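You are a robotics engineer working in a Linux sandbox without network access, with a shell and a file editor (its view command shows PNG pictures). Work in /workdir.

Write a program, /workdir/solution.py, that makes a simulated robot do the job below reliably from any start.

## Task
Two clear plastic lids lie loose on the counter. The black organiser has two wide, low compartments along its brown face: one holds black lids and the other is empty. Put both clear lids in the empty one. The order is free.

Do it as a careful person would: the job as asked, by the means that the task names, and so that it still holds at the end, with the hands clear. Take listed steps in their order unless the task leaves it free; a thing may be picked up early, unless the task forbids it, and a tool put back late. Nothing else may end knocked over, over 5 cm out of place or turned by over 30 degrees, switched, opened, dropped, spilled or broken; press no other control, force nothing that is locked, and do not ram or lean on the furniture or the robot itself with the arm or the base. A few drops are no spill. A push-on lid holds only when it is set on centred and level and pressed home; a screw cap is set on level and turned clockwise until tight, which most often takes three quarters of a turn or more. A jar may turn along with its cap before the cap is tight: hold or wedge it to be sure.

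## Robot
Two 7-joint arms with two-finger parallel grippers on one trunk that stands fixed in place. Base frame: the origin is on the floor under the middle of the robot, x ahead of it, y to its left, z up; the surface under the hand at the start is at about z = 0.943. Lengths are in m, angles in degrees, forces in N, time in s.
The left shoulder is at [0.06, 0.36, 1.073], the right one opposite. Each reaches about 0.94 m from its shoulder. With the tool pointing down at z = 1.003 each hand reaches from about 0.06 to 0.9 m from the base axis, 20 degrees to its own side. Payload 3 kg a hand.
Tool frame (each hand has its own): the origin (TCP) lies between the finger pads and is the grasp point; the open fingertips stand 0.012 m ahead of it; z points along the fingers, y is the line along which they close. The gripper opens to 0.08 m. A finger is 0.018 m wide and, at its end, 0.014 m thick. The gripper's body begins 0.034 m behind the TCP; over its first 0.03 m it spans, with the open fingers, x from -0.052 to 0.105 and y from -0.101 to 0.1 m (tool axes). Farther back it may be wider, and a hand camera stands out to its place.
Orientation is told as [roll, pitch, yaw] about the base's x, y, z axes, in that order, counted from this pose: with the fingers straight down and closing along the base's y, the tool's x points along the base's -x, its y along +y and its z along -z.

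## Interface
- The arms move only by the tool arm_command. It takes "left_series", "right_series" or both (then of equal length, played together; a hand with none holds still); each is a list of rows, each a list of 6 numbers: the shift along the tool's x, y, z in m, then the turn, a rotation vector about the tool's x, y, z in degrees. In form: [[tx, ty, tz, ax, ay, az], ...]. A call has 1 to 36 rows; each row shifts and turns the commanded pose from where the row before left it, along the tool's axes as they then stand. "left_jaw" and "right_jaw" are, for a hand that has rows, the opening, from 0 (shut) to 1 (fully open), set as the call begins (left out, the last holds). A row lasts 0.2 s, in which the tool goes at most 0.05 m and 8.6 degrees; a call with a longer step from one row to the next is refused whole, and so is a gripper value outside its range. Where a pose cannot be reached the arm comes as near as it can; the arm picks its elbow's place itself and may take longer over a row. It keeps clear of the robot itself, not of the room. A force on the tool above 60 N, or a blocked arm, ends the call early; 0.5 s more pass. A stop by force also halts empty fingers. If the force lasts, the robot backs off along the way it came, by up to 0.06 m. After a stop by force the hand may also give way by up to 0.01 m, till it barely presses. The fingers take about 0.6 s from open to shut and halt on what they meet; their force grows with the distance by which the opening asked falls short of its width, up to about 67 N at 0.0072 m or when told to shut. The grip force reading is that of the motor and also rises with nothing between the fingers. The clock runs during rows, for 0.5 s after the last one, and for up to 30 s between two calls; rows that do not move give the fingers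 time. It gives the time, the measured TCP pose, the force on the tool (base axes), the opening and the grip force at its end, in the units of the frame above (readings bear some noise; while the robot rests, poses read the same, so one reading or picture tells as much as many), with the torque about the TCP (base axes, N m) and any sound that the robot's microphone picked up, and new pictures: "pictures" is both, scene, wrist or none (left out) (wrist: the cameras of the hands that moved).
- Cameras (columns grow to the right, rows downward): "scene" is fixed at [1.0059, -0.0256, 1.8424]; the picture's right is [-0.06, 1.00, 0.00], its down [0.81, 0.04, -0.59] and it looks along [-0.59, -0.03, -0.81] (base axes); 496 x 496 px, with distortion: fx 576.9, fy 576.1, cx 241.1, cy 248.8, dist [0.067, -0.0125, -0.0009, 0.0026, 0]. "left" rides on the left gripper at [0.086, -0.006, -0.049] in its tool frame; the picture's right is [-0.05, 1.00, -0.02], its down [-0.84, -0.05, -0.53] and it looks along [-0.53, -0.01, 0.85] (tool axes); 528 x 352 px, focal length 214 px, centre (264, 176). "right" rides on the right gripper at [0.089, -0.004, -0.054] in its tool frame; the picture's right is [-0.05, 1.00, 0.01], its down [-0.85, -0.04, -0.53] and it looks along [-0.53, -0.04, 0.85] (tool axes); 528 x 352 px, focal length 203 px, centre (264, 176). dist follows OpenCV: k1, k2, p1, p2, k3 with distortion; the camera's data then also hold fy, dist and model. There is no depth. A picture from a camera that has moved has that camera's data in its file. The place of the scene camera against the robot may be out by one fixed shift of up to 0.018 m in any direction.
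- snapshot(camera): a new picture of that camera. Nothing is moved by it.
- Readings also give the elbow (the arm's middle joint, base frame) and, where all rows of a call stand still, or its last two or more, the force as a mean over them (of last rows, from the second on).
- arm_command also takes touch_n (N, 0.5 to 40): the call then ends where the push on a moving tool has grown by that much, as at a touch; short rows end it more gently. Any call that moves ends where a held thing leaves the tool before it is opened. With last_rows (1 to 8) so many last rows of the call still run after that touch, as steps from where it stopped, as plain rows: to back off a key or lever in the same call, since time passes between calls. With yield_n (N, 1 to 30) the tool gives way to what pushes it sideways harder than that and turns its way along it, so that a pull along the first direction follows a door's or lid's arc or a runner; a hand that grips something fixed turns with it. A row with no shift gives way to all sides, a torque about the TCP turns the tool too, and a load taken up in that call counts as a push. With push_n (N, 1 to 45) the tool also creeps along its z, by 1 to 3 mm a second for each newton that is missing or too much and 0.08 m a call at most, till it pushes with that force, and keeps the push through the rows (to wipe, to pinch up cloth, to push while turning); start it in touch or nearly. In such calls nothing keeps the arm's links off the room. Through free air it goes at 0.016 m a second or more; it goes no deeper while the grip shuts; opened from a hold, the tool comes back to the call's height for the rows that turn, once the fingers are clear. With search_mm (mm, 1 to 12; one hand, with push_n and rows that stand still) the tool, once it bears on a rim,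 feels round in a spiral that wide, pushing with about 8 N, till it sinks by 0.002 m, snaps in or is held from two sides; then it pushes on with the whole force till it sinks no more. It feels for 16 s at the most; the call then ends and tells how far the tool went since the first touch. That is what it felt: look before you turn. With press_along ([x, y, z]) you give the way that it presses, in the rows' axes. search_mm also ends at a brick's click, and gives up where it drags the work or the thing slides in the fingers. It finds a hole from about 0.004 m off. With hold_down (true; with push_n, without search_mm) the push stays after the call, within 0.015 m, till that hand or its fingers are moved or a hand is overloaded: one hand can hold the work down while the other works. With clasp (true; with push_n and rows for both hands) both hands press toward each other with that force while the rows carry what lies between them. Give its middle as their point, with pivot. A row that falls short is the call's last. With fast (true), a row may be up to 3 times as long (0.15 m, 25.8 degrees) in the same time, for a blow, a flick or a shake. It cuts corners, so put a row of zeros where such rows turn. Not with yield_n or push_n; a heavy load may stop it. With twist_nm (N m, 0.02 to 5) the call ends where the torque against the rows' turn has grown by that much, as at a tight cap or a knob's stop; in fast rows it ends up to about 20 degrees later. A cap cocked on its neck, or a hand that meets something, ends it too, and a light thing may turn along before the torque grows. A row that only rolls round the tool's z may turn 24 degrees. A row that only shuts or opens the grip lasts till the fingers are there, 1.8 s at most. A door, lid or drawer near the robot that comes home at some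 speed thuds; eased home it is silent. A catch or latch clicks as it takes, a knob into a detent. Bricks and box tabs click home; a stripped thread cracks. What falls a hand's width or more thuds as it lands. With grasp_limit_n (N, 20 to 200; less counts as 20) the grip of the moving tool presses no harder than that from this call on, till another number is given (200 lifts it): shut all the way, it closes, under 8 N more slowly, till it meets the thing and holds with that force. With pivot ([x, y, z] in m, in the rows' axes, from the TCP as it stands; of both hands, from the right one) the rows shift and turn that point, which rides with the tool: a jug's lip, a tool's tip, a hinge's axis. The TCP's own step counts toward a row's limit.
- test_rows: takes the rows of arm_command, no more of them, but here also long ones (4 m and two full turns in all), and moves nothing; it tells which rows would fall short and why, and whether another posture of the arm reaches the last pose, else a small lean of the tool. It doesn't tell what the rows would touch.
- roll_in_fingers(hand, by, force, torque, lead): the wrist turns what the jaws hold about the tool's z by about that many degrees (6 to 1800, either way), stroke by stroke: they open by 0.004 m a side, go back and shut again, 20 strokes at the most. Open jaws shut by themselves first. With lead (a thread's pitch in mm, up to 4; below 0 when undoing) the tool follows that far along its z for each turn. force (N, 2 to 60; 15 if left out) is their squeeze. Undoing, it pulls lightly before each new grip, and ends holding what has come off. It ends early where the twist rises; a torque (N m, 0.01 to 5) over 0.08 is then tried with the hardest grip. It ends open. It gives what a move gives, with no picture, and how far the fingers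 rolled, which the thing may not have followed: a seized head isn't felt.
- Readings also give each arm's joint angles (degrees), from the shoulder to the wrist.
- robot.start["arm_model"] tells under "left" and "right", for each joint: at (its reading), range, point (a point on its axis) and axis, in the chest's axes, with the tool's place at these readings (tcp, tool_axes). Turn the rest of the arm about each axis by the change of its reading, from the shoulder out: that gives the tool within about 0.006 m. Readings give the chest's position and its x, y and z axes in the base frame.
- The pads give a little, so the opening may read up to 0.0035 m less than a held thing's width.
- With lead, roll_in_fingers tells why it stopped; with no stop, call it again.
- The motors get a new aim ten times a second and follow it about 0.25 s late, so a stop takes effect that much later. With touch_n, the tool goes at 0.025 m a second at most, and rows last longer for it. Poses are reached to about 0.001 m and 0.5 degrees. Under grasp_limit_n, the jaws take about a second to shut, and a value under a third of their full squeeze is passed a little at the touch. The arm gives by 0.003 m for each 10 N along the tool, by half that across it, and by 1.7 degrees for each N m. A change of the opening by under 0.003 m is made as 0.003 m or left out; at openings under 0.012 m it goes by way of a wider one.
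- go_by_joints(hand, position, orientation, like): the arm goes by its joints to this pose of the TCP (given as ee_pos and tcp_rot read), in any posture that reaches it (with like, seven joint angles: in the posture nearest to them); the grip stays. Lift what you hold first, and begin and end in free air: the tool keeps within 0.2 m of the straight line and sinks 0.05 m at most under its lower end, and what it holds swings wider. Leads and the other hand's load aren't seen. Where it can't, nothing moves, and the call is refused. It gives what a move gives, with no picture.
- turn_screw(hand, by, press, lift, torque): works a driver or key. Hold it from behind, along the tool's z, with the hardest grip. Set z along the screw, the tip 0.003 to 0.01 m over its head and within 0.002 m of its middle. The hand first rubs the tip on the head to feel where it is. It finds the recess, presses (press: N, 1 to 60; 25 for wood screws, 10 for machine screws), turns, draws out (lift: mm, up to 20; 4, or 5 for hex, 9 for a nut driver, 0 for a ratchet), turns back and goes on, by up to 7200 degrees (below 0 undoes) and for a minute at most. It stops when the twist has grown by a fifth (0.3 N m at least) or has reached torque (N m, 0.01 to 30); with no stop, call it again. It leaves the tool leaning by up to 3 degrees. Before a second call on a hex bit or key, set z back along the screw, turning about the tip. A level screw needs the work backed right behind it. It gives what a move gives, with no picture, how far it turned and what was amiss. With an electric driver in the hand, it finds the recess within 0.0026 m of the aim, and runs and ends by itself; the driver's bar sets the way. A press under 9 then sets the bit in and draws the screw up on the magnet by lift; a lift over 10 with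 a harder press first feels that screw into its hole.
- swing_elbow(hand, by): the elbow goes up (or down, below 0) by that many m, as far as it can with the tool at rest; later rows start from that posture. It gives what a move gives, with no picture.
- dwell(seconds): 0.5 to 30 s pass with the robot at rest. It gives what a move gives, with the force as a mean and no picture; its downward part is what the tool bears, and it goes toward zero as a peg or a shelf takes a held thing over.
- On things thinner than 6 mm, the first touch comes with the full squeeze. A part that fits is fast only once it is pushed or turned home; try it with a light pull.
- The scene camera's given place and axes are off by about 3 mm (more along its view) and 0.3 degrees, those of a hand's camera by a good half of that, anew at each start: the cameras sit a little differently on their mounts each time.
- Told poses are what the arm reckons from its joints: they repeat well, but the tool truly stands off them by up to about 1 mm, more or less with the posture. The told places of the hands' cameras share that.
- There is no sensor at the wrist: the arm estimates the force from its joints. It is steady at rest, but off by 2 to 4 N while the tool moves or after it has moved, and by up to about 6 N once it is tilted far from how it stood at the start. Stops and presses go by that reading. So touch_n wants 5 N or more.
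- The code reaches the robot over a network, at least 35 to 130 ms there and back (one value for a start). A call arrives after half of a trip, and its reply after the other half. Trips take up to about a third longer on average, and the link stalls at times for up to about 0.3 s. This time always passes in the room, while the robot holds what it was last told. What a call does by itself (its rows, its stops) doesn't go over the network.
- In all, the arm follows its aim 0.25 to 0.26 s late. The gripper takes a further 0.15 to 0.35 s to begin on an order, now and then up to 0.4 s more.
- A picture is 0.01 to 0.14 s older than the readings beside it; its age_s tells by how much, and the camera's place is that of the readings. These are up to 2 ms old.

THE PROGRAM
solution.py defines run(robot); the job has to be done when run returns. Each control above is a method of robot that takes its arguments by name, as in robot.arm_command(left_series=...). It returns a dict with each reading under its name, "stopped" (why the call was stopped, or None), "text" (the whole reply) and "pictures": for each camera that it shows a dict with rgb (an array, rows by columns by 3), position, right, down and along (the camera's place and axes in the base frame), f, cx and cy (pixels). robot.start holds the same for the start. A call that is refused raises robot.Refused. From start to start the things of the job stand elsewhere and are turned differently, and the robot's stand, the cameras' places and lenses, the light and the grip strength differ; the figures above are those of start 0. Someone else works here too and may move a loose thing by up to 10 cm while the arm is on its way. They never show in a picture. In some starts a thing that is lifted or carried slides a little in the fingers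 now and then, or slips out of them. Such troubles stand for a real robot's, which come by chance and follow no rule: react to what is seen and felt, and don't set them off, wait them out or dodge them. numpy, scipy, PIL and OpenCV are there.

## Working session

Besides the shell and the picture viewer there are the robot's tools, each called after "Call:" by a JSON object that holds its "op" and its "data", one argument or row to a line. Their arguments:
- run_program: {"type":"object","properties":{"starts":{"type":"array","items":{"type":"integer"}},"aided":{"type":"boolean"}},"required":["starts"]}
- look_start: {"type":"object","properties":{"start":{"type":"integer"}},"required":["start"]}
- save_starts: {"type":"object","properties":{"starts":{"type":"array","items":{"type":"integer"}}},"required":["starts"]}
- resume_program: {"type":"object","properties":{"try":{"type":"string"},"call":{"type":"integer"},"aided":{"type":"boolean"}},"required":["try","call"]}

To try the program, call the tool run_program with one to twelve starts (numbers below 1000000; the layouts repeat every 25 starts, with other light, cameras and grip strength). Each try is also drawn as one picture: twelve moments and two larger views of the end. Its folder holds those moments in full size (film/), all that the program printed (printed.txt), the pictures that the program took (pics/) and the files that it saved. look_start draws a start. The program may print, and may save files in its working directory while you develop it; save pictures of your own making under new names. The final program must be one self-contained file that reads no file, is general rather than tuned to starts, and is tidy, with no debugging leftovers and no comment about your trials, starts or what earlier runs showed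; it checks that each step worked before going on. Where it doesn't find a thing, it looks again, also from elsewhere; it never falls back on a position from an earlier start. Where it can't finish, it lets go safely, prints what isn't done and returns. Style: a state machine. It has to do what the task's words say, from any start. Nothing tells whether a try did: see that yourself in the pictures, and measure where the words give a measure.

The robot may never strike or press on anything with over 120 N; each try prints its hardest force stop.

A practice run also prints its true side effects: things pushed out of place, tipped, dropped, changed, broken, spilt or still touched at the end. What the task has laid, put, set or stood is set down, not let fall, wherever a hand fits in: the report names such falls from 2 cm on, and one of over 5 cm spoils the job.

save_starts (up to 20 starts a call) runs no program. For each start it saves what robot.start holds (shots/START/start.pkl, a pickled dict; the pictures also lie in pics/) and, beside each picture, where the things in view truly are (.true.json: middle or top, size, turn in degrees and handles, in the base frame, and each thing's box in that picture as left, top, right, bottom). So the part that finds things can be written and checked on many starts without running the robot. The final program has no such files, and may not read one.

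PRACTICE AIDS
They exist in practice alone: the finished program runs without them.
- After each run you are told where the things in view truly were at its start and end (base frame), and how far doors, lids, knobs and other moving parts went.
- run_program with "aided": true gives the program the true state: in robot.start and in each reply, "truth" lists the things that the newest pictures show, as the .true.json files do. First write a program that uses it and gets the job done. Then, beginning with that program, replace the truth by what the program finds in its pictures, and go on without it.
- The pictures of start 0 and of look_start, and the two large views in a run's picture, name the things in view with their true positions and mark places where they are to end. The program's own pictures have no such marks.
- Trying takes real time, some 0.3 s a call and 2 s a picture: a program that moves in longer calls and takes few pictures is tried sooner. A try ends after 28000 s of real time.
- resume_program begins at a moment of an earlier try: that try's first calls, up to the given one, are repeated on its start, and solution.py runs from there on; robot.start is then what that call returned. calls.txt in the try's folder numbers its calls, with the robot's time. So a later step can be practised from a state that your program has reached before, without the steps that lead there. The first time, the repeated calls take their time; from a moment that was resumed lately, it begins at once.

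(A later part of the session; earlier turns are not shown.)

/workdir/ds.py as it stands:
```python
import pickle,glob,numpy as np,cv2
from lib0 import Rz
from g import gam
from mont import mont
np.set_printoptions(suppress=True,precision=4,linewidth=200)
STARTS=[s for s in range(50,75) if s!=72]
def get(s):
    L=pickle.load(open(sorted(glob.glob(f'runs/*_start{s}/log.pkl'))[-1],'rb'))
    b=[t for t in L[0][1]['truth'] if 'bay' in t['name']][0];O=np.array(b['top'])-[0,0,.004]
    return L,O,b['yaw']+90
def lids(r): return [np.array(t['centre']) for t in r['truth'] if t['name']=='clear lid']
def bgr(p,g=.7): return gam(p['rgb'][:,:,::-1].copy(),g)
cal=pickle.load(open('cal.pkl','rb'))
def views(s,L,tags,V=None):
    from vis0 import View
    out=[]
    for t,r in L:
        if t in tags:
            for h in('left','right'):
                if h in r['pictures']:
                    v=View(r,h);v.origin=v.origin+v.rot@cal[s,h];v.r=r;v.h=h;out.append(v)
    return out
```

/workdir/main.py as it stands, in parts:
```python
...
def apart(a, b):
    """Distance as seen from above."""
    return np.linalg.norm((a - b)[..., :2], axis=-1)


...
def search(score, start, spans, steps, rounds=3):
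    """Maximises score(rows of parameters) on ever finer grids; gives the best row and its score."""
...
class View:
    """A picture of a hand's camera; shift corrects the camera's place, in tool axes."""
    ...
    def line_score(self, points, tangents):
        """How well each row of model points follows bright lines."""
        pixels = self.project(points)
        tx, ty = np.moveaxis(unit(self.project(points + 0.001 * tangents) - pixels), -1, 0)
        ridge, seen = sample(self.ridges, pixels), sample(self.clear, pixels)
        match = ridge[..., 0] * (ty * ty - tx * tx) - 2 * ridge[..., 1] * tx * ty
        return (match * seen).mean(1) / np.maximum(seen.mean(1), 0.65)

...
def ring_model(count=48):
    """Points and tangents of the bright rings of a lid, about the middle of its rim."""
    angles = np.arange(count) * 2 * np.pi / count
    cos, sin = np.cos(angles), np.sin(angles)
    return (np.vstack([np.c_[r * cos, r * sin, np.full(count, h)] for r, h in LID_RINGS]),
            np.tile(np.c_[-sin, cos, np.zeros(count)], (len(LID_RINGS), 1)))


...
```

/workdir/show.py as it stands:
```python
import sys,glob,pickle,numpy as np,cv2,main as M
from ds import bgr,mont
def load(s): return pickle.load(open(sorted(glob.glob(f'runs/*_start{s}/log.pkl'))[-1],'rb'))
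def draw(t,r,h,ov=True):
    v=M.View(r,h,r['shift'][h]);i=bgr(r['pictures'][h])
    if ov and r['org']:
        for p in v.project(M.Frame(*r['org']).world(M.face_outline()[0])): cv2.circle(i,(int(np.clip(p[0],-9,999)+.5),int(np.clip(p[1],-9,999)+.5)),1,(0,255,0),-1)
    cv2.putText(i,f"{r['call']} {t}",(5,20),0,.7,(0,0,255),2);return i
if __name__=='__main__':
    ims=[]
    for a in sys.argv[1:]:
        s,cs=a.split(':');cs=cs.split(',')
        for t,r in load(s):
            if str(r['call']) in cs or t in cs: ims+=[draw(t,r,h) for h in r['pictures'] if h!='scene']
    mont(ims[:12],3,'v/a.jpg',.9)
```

View /workdir/v/a.jpg

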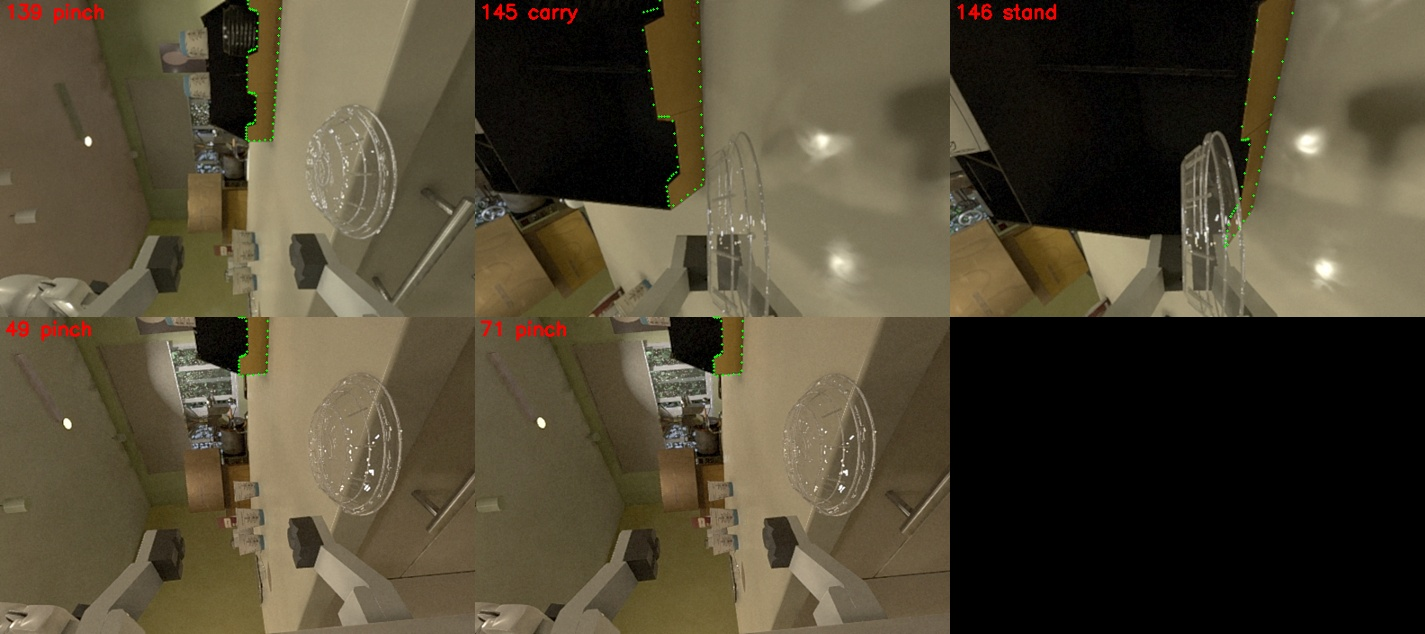

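```bash
cd /workdir && python3 show.py 77:stand,inspect,carry; cat > t3.py <<'E'
from show import *
L=load(77);P,T=M.ring_model()
for t,r in L:
    if r['pictures'] and (t=='pinch' or t=='slide'):
        h=list(r['pictures'])[0];v=M.View(r,h,r['shift'][h]);ls=[np.array(x['centre']) for x in r['truth'] if x['name']=='clear lid']
        if not ls: continue
        c=min(ls,key=lambda c:M.apart(c,v.tcp));c[2]=r['edge'][0][2]
        p,s=M.search(lambda G:v.line_score(G[:,None]+P,T),c,[.008,.008,.005],[.001]*3);print(r['call'],t,round(v.tcp[2]-c[2],3),((p-c)*1e3).round(1),round(s,2))
E
python3 t3.py
```

```text
23 slide 0.075 [1.  0.3 0. ] 0.27
25 slide 0.015 [-9.5 -9.5 -6.5] 0.0
28 slide 0.075 [1.2 0.8 0. ] 0.42
30 slide 0.015 [0.7 0.5 0.5] 0.28
38 pinch 0.084 [ 1.5 -1.3  5. ] 0.16
49 pinch 0.085 [7.5 8.3 0.8] 0.12
60 pinch 0.084 [-1.  5.  4.] 0.14
71 pinch 0.085 [4.2 2.5 2.5] 0.16
90 pinch 0.085 [-9.5 -9.5 -6.5] 0.0
99 slide 0.075 [-0.2 -1.5 -1. ] 0.54
101 slide 0.015 [ 0.  -1.3  0. ] 0.41
106 slide 0.075 [ 1.3  0.  -1. ] 0.4
108 slide 0.015 [ 1.5 -0.3 -0.2] 0.34
111 slide 0.075 [ 1.5 -0.3 -1. ] 0.39
113 slide 0.015 [ 1.2 -0.5 -0.5] 0.39
119 pinch 0.085 [ 2.5  3.3 -5.7] 0.23
```

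View /workdir/v/a.jpg

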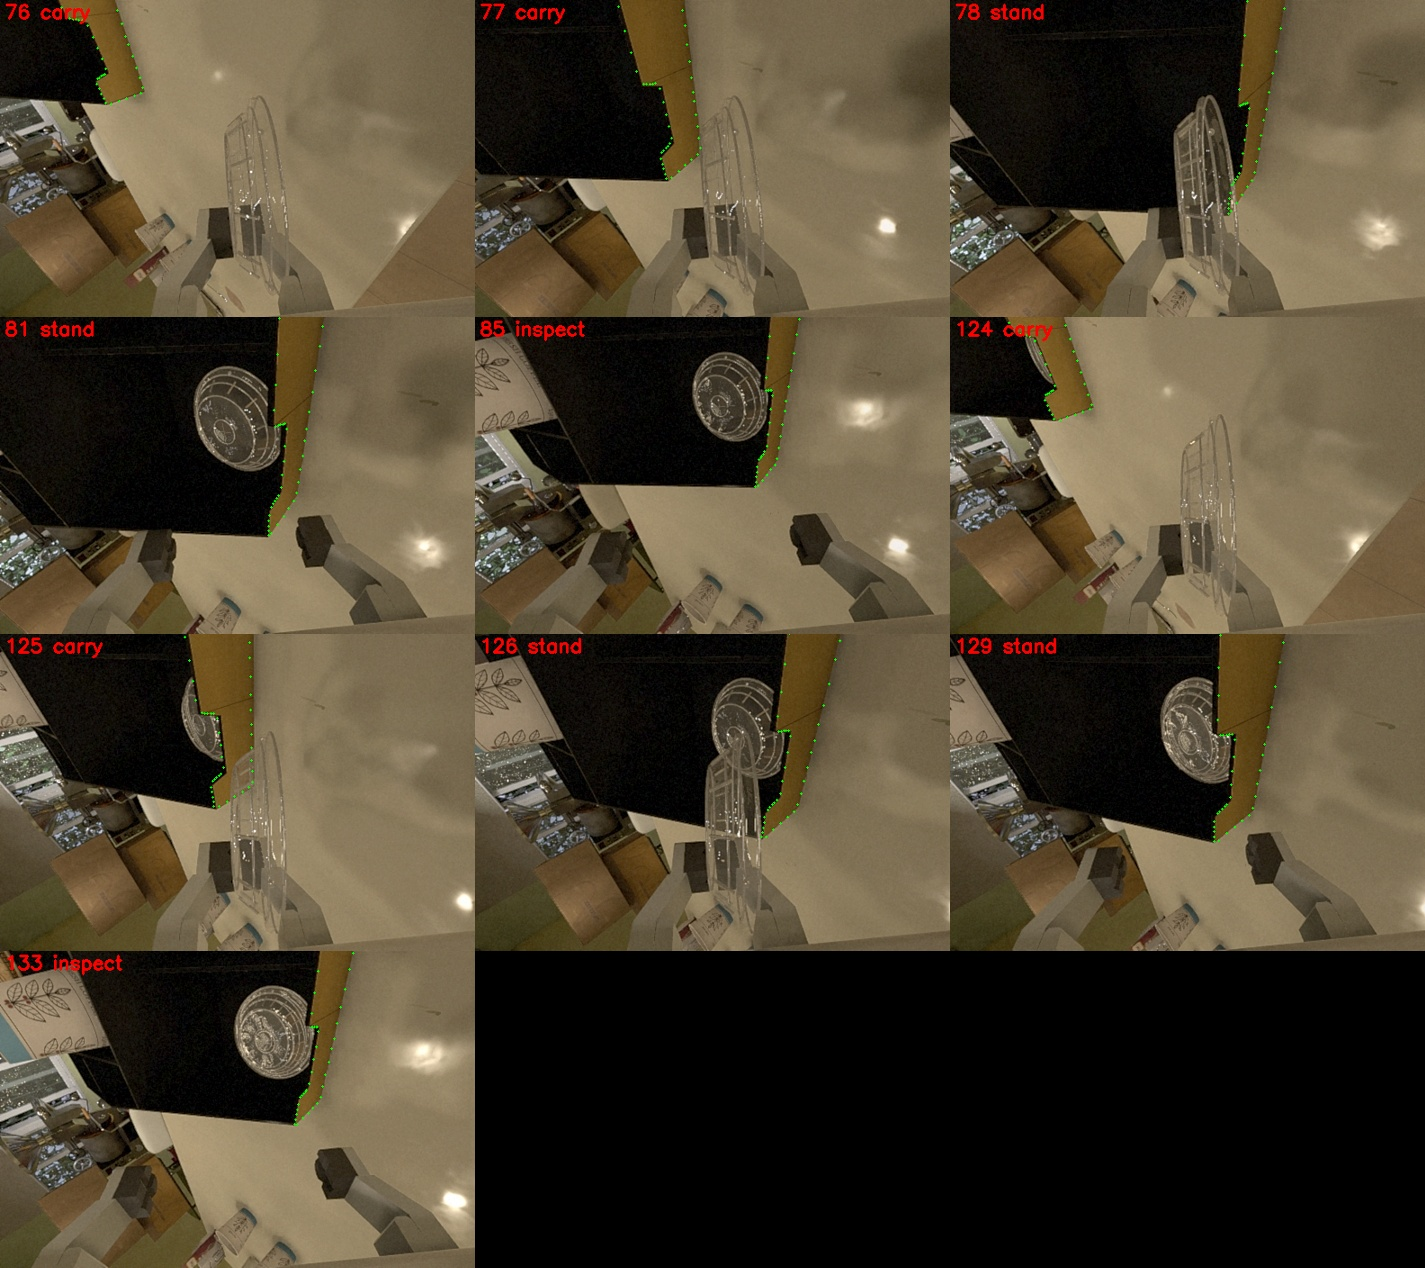

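```bash
cd /workdir && wc -l main.py dev.txt && sed -n 1,450p main.py
```

```text
 1011 main.py
   52 dev.txt
 1063 total
"""Puts the two clear lids into the empty front compartment of the black organiser.

A lid is wider than the gripper opens. So it is slid until it overhangs the counter's edge,
pinched there by its faces, stood in the compartment against the front wall, and eased flat
with a fingertip through the notch in that wall. Lengths are in m and angles in degrees.
"""
import heapq
import itertools
from collections import namedtuple
from functools import cached_property

import cv2
import numpy as np
from scipy.spatial.transform import Rotation

SIDE = {"left": 1, "right": -1}
UP = np.array([0.0, 0.0, 1.0])
DOWN = np.diag([-1.0, 1.0, -1.0])       # tool axes with the fingers straight down
FULL_OPENING = 0.08
FINGERTIP = 0.012                       # ahead of the TCP
FINGER_HALF_WIDTH = 0.009
LONGEST_STRETCH = 0.712                 # shoulder to wrist
TOUCH_N = 8
ROUGH_COUNTER_Z = 0.943                 # only the middle of the search for the real height

LID_COUNT = 2
LID_RADIUS = 0.0485
LID_HEIGHT = 0.019
LID_RINGS = ((0.0485, 0.001), (0.0439, 0.0065), (0.0394, 0.012), (0.0315, 0.019), (0.0112, 0.0185))
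LID_SEEN = 0.2                          # least ring score that counts as a lid
LID_STILL_THERE = 0.14                  # the same, where one was seen just before
EDGE_INSET = 0.010                      # of an overhanging lid's centre
PINCH_RADIUS = 0.027                    # from the TCP to the centre of a held lid
PINCH_HEIGHT = 0.017                    # of the TCP over the rim of a held lid
HELD_WIDTH = (0.0015, 0.0065)

FACE_HALF_WIDTH = 0.134
FACE_HEIGHT = 0.056
NOTCH_HEIGHT = 0.0385
BAY_OFFSET = 0.067                      # from the middle of the face to that of a compartment
WALL = 0.004
STEEP, SHALLOW = 51, 38                 # slope of a lid stood on the floor, or on another lid


# ---------------------------------------------------------------- geometry

def turn(axis, angle):
    return Rotation.from_euler(axis, angle, degrees=True).as_matrix()


def unit(vectors):
    return vectors / (np.linalg.norm(vectors, axis=-1, keepdims=True) + 1e-12)


def apart(a, b):
    """Distance as seen from above."""
    return np.linalg.norm((a - b)[..., :2], axis=-1)


def grid(*axes):
    return np.stack(np.meshgrid(*axes, indexing="ij"), -1).reshape(-1, len(axes)).astype(float)


def search(score, start, spans, steps, rounds=3):
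    """Maximises score(rows of parameters) on ever finer grids; gives the best row and its score."""
    best, spans, steps = (np.array(a, float) for a in (start, spans, steps))
    for _ in range(rounds):
        counts = np.round(spans / steps)
        rows = best + grid(*[np.arange(-n, n + 1) * step for n, step in zip(counts, steps)])
        scores = np.concatenate([score(rows[i:i + 1000]) for i in range(0, len(rows), 1000)])
        best, spans, steps = rows[scores.argmax()], np.minimum(spans, steps), steps / 2
    return best, float(scores.max())


def peaks(scores, points, count, spacing):
    """The best (score, point) pairs of a map that keep a spacing from each other."""
    scores, found = scores.copy(), []
    for _ in range(count):
        at = np.unravel_index(scores.argmax(), scores.shape)
        found.append((float(scores[at]), points[at]))
        scores[apart(points, points[at]) < spacing] = -1
    return found


def outline(segments, count=6):
    """Points, tangents and outward normals along (start, end, outward) segments."""
    start, end, outward = (np.array(part, float) for part in zip(*segments))
    return (np.linspace(start, end, count, axis=1).reshape(-1, 3),
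            np.repeat(unit(end - start), count, 0), np.repeat(outward, count, 0))


class Frame:
    """A level frame on the counter: u away from the robot, v to its left, h up."""

    def __init__(self, origin, yaw):
        self.origin, self.yaw, self.axes = np.array(origin, float), yaw, turn("z", yaw)
        self.ahead = self.axes[:, 0]

    def world(self, local):
        return self.origin + np.asarray(local) @ self.axes.T

    def local(self, world):
        return (world - self.origin) @ self.axes


def tool_pose(reply, hand):
    return np.array(reply[hand + "_ee_pos"], float), turn("xyz", reply[hand + "_tcp_rot"]) @ DOWN


def pinch_axes(hand, yaw, slope):
    """Tool axes that close on a lid's faces, with the camera on the hand's own side."""
    side = SIDE[hand]
    return turn("z", yaw) @ turn("y", slope) @ np.array([[0, 0, 1.0], [side, 0, 0], [0, side, 0]])


def held_foot(hand):
    """The far end of a held lid's rim, in tool axes."""
    return np.array([0, -SIDE[hand] * PINCH_HEIGHT, PINCH_RADIUS + LID_RADIUS - 0.001])


def stretch(hand, position, axes):
    """The distance from shoulder to wrist that a tool pose asks for."""
    reach = position - 0.207 * axes[:, 2] - [0.06, 0.36 * SIDE[hand], 1.073]
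    along = reach @ axes[:, 2]
    return np.hypot(along, np.sqrt(max(reach @ reach - along ** 2, 0)) - 0.088)


# ---------------------------------------------------------------- pictures

def slopes(image, floor):
    """The gradient, scaled so that strong and weak edges count alike."""
    gx, gy = cv2.Sobel(image, -1, 1, 0) / 8, cv2.Sobel(image, -1, 0, 1) / 8
    return np.dstack([gx, gy]) / (cv2.dilate(np.hypot(gx, gy), np.ones((7, 7))) + floor)[..., None]


def sample(image, pixels):
    return cv2.remap(image, pixels, None, cv2.INTER_LINEAR)


class View:
    """A picture of a hand's camera; shift corrects the camera's place, in tool axes."""

    def __init__(self, reply, hand, shift):
        picture = reply["pictures"][hand]
        self.tcp, self.tool = tool_pose(reply, hand)
        self.origin = picture["position"] + self.tool @ shift
        self.axes = np.array([picture["right"], picture["down"], picture["along"]])
        self.focal, self.centre = picture["f"], np.array([picture["cx"], picture["cy"]]) - 0.5
        self.rgb = cv2.GaussianBlur(np.asarray(picture["rgb"], np.float32), (0, 0), 1.0)
        self.half_opening = reply[hand + "_grip_width"] / 2

    def project(self, points):
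        local = (points - self.origin) @ self.axes.T
        pixels = self.focal * local[..., :2] / np.maximum(local[..., 2:], 0.005) + self.centre
        return pixels.astype(np.float32)

    @cached_property
    def clear(self):
        """1 where the fingers do not hide the room."""
        mask = np.ones(self.rgb.shape[:2], np.float32)
        profile = ((-0.002, 0.012), (0.017, 0.012), (-0.002, -0.04), (0.033, -0.04))
        for side in (1, -1):
            corners = np.array([[x, side * (self.half_opening + y), z]
                                for x in (-0.012, 0.012) for y, z in profile])
            pixels = self.project(self.tcp + corners @ self.tool.T)
            cv2.fillConvexPoly(mask, cv2.convexHull(pixels.astype(np.int32)), 0)
        return mask

    @cached_property
    def tones(self):
        """Colours relative to the counter's."""
        colours = self.rgb[:220:3, ::3].reshape(-1, 3)
        light = colours.sum(1)
        return self.rgb / (np.median(colours[light >= 0.5 * np.percentile(light, 90)], 0) + 1)

    @cached_property
    def brown(self):
        red, blue = self.tones[..., 0], self.tones[..., 2]
        return np.clip((red - blue) / (red + 0.25) / 0.3, 0, 1) * self.clear

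    @cached_property
    def black(self):
        return np.clip((0.5 - self.tones.max(2)) / 0.25, 0, 1) * self.clear

    @cached_property
    def off_brown(self):
        return slopes(self.tones[..., 2] - self.tones[..., 0], 0.015) * self.clear[..., None]

    @cached_property
    def off_dark(self):
        return slopes(self.rgb.mean(2), 1.5)

    @cached_property
    def ridges(self):
        """Thin bright lines: strength (0 to 1) times cos and sin of twice their normal's angle."""
        grey = self.rgb @ np.float32([0.2, 0.3, 0.5])
        cos = cv2.Sobel(grey, -1, 0, 2, ksize=1) - cv2.Sobel(grey, -1, 2, 0, ksize=1)
        sin = -cv2.Sobel(grey, -1, 1, 1) / 2
        size = np.hypot(cos, sin)
        return np.dstack([cos, sin]) / np.hypot(size, 3 * np.median(size) + 0.01)[..., None]

    @cached_property
    def texture(self):
        return cv2.GaussianBlur((self.ridges ** 2).sum(2), (0, 0), 1.5)

    def line_score(self, points, tangents):
        """How well each row of model points follows bright lines."""
        pixels = self.project(points)
        tx, ty = np.moveaxis(unit(self.project(points + 0.001 * tangents) - pixels), -1, 0)
        ridge, seen = sample(self.ridges, pixels), sample(self.clear, pixels)
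        match = ridge[..., 0] * (ty * ty - tx * tx) - 2 * ridge[..., 1] * tx * ty
        return (match * seen).mean(1) / np.maximum(seen.mean(1), 0.65)

    def edge_score(self, gradient, points, tangents, outward):
        """How well the gradient points outward at each model point."""
        pixels = self.project(points)
        normal = unit(self.project(points + 0.001 * tangents) - pixels)[..., ::-1] * [1, -1]
        normal *= np.sign(((self.project(points + 0.001 * outward) - pixels) * normal).sum(-1))[..., None]
        return (cv2.remap(gradient, pixels, None, cv2.INTER_CUBIC) * normal).sum(-1)


def agreed(views, layer, points):
    """The least value of a layer over the nearest views of each point; glare drops out of it."""
    values, ranges = [], []
    for view in views:
        pixels = view.project(points)
        seen = sample(view.clear, pixels) > 0.99
        values.append(np.where(seen, sample(getattr(view, layer), pixels), np.nan))
        ranges.append(np.where(seen, apart(points, view.origin), np.inf))
    nearest = np.argsort(ranges, 0)[:3]
    return np.nan_to_num(np.fmin.reduce(np.take_along_axis(np.array(values), nearest, 0)))


def camera_shift(views):
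    """The error in a camera's told place, from where the open finger pads appear."""
    segments = []
    for side in (1, -1):
        inner, middle, outer = (side * (views[0].half_opening + y) for y in (0.0025, 0.007, 0.0088))
        segments += [([0.0088, outer, -0.005], [0.0088, outer, 0.006], [0, side, 0]),
                     ([0.0088, inner, 0.0076], [0.0088, middle, 0.0076], [0, 0, 1]),
                     ([-0.0088, inner, -0.0067], [-0.0088, middle, -0.0067], [-1, 0, 0])]
    points, tangents, outward = outline(segments)

    def score(shifts):
        fits = [view.edge_score(view.off_dark, view.tcp + (points - shifts[:, None]) @ view.tool.T,
                                tangents @ view.tool.T, outward @ view.tool.T).mean(1) for view in views]
        return np.mean(fits, 0) - 1000 * (shifts ** 2).sum(1)

    shift, fit = search(score, [0, 0, 0], [0.007] * 3, [0.0007] * 3)
    return shift if fit > 0.4 else np.zeros(3)


# ---------------------------------------------------------------- finding things

def face_outline():
    half, top = FACE_HALF_WIDTH, FACE_HEIGHT
    segments = [([0, -0.025, top], [0, 0.025, top], UP)]
    for side in (1, -1):
        notch = side * BAY_OFFSET
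        segments += [([0, side * 0.005, 0], [0, side * 0.06, 0], -UP),
                     ([0, side * 0.07, 0], [0, side * 0.128, 0], -UP),
                     ([0, side * half, 0.005], [0, side * half, 0.05], [0, side, 0]),
                     ([0, side * 0.105, top], [0, side * 0.13, top], UP),
                     ([0, notch - 0.024, NOTCH_HEIGHT], [0, notch + 0.024, NOTCH_HEIGHT], UP)]
        segments += [([0, notch + k * 0.029, 0.042], [0, notch + k * 0.032, 0.053], [0, -k, 0]) for k in (1, -1)]
    return outline(segments, 5)


def yawed(points, poses):
    """Model points turned by each (x, y, z, yaw) row."""
    return points @ turn("z", poses[:, 3:]).transpose(0, 2, 1)


def refit_organiser(views, guess, height_span=0.0):
    """The frame at the foot of the brown face, near a guess; None if the face is not there."""
    points, tangents, outward = face_outline()

    def score(poses):
        model = yawed(points, poses) + poses[:, None, :3], yawed(tangents, poses), yawed(outward, poses)
        return np.mean([view.edge_score(view.off_brown, *model).mean(1) for view in views], 0)

    span = 0.012 + height_span / 2
    pose, fit = search(score, [*guess.origin, guess.yaw], [span, span, height_span, 6], [0.003, 0.004, 0.003, 1.5], 4)
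    return Frame(pose[:3], pose[3]) if fit > 0.35 else None


def find_organiser(views, height, height_span=0.0):
    """Searches the counter for a brown face with black behind it and neither around it."""
    across = np.linspace(-0.12, 0.12, 7)
    parts = (grid([0], across, [0.012, 0.03]), grid([0.04, 0.09], across, [0.05]),
             np.vstack([grid([-0.025], across, [0]), grid([0], [-0.16, 0.16], [0, 0.02, 0.04])]))

    def score(poses):
        face, inside, around = (yawed(part, poses) + poses[:, None, :3] for part in parts)
        return np.mean([sample(view.brown, view.project(face)).mean(1)
                        * sample(view.black, view.project(inside)).mean(1)
                        * (1 - sample(np.maximum(view.brown, view.black), view.project(around)).mean(1))
                        for view in views], 0)

    pose, _ = search(score, [0.72, 0, height, 0], [0.3, 0.4, 0, 48], [0.015, 0.02, 1, 8])
    return refit_organiser(views, Frame(pose[:3], pose[3]), height_span)


def find_empty_side(views, organiser):
    """1 if the left compartment is the empty one, -1 if the right one is, None if unclear."""
    detail = {1: [], -1: []}
    for view, side in itertools.product(views, detail):
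        column = grid(np.linspace(0.035, 0.095, 9), side * np.linspace(0.045, 0.095, 9), [0.06, 0.08, 0.1])
        pixels, grey = view.project(organiser.world(column)[None]), view.tones.mean(2)
        contrast = sample(abs(grey - cv2.GaussianBlur(grey, (0, 0), 2.5)), pixels)
        detail[side].extend(contrast[sample(view.clear, pixels) > 0.99])
    if not (detail[1] and detail[-1]):
        return None
    ratio = np.log((np.median(detail[-1]) + 1e-4) / (np.median(detail[1]) + 1e-4))
    return int(np.sign(ratio)) if abs(ratio) > 0.25 else None


def find_edge(views, height):
    """The counter's edge: the farthest long line that runs across in front of the robot."""
    places, yaws, ys = np.arange(0.16, 0.52, 0.002), np.arange(-16, 16.1, 0.5), np.linspace(-0.35, 0.35, 60)
    lines = grid(places, yaws)
    points = np.stack(np.broadcast_arrays(lines[:, :1] - np.tan(np.radians(lines[:, 1:])) * ys, ys, height), -1)
    contrast = 0
    for view in views:
        near, far = view.project(points - [0.003, 0, 0]), view.project(points + [0.003, 0, 0])
        seen = sample(view.clear, near) * sample(view.clear, far) > 0.99
        tones = np.log(view.tones + 0.1)
        contrast += np.median(abs(sample(tones, near) - sample(tones, far)).mean(2) * seen, 1) / len(views)
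    contrast = contrast.reshape(len(places), -1)
    best = contrast.max(1)
    for i in reversed(range(len(places))):
        if best[i] > 0.11 and best[i] == best[max(i - 3, 0):i + 4].max():
            return Frame([places[i], 0, height], yaws[contrast[i].argmax()])
    return None


def disc_scores(texture, cell):
    """High where a lid-sized disc is full of lines and its surroundings are plain."""
    steps = np.arange(-round(0.066 / cell), round(0.066 / cell) + 1) * cell
    radius, sector = np.hypot(steps[:, None], steps), np.arctan2(steps[:, None], steps) * 4 // np.pi % 8

    def means(band):
        masks = [band & (sector == i) for i in range(8)]
        return np.sort([cv2.filter2D(texture, -1, m / m.sum(), borderType=cv2.BORDER_CONSTANT) for m in masks], 0)

    inside, outside = means((radius > 0.01) & (radius < LID_RADIUS)), means((radius > 0.055) & (radius < 0.066))
    return (inside[0] + inside.mean(0)) / 2 - outside[:6].mean(0)


def ring_model(count=48):
    """Points and tangents of the bright rings of a lid, about the middle of its rim."""
    angles = np.arange(count) * 2 * np.pi / count
    cos, sin = np.cos(angles), np.sin(angles)
    return (np.vstack([np.c_[r * cos, r * sin, np.full(count, h)] for r, h in LID_RINGS]),
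            np.tile(np.c_[-sin, cos, np.zeros(count)], (len(LID_RINGS), 1)))


def fit_lid(view, guess, span, rise=0.003):
    """The place of a level lid near a guess, and its score."""
    points, tangents = ring_model()
    return search(lambda places: view.line_score(places[:, None] + points, tangents),
                  guess, [span, span, rise], [0.001, 0.001, 0.003])


def find_lids_near(view, guess, span):
    """The lids that a close view shows around a guess, nearest first."""
    steps = np.arange(-span, span, 0.003)
    points = (guess + grid(steps, steps, [0])).reshape(len(steps), -1, 3)
    scores = disc_scores(agreed([view], "texture", points + 0.008 * UP), 0.003)
    lids = []
    for start in [guess] + [point for score, point in peaks(scores, points, 5, 0.02) if score > 0.1]:
        if all(apart(start, lid) > 0.07 for lid in lids):
            place, fit = fit_lid(view, start, 0.016)
            if fit > LID_SEEN:
                lids.append(np.append(place[:2], guess[2]))
    return sorted(lids, key=lambda lid: apart(lid, guess))


class CounterMap:
    """What the survey shows on the counter: likely lids, best first, and other clutter."""

    CELL = 0.003
    CORNER = np.array([-0.06, -0.75])

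    def __init__(self, views, edge, organiser):
        self.edge = edge
        local = grid(np.arange(260), np.arange(500), [0]).reshape(260, 500, 3) * self.CELL + [*self.CORNER, 0]
        self.points = edge.world(local)
        texture = agreed(views, "texture", self.points + 0.008 * UP)
        coloured = cv2.blur(agreed(views, "brown", self.points), (25, 25))
        self.open_counter = (local[..., 0] > 0) & (organiser_gap(organiser, self.points) > 0.035)
        scores = np.where(self.open_counter & (abs(self.points[..., 1]) < 0.55) & (self.points[..., 0] < 0.95),
                          disc_scores(texture, self.CELL) - coloured, -1)
        self.ranked = peaks(scores, self.points, 6, 0.08)
        self.candidates = [point for score, point in self.ranked if score > 0.14]
        marks = (cv2.GaussianBlur(texture, (0, 0), 2) > np.median(texture[self.open_counter]) + 0.08).astype(np.uint8)
        seams = cv2.morphologyEx(cv2.morphologyEx(marks, cv2.MORPH_OPEN, np.ones((70, 1))), cv2.MORPH_TOPHAT, np.ones((1, 18)))
        self.marks = marks > cv2.dilate(seams, np.ones((1, 7)))
        self.distance = None

    def note_lids(self, lids):
        """Takes every mark that is not one of these lids for clutter."""
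        clutter = self.marks & self.open_counter & (self.edge.local(self.points)[..., 0] > 0.035)
        for lid in lids:
            clutter &= apart(self.points, lid) > 0.07
        clutter = cv2.morphologyEx(clutter.astype(np.uint8), cv2.MORPH_OPEN, np.ones((5, 5)))
        self.distance = cv2.distanceTransform(1 - clutter, cv2.DIST_L2, 3) * self.CELL

    def clutter_gap(self, points):
        cells = ((self.edge.local(points)[..., :2] - self.CORNER) / self.CELL).astype(int)
        cells = np.clip(cells, 0, np.array(self.distance.shape) - 1)
        return self.distance[cells[..., 0], cells[..., 1]]


# ---------------------------------------------------------------- keeping clear, planning slides

def organiser_gap(organiser, points):
    """Level distance from the organiser's square footprint."""
    offset = abs(organiser.local(points)[..., :2] - [FACE_HALF_WIDTH, 0]) - FACE_HALF_WIDTH
    return np.linalg.norm(np.maximum(offset, 0), axis=-1)


def headroom(organiser, empty_side, points, margin):
    """Least height of the points over the organiser and its contents, all widened by a margin."""
    u, v, h = np.moveaxis(organiser.local(points), -1, 0)
    top = np.where(u + margin > 0.15, 0.22, FACE_HEIGHT + 0.57 * np.maximum(u + margin, 0))
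    on_stack = np.hypot(u - 0.06, v + 0.076 * empty_side) < 0.05 + margin
    top = np.where(on_stack, np.maximum(top, 0.106), top)
    return np.where(organiser_gap(organiser, points) < margin, h - top, 1).min()


def fingertips(opening):
    return grid([-FINGER_HALF_WIDTH, 0, FINGER_HALF_WIDTH],
                [side * (opening / 2 + y) for side in (1, -1) for y in (0, 0.007, 0.014)], [FINGERTIP])


HAND_BODY = np.vstack([
    grid([-0.02, 0.02], np.linspace(-0.101, 0.101, 13), [-0.034]),
    grid([-0.033, 0.033], np.linspace(-0.101, 0.101, 9), [-0.066]),
    grid([-0.053], np.linspace(-0.04, 0.04, 5), [-0.042]),
    grid([0.07, 0.11], [-0.028, 0, 0.028], [-0.045]),
    grid([-0.05, 0, 0.05], [-0.05, 0, 0.05], [-0.11])])

# Ways to stand behind a lid. The first cradles it between both fingers and steers it exactly;
# the others are for short moves out of tight or distant places.
Stance = namedtuple("Stance", "opening twist lean longest cost")
CRADLE = Stance(0.044, 0, 0, 0.5, 0.0)
STANCES = (CRADLE, Stance(0.044, 0, 18, 0.1, 0.3), Stance(0.072, 0, 20, 0.06, 0.6),
           Stance(0.072, 180, -33, 0.1, 2.5),
           *(Stance(0.0, twist, lean, 0.035, 0.9) for twist in (90, -90, 45, -45) for lean in (0, 18)))
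```

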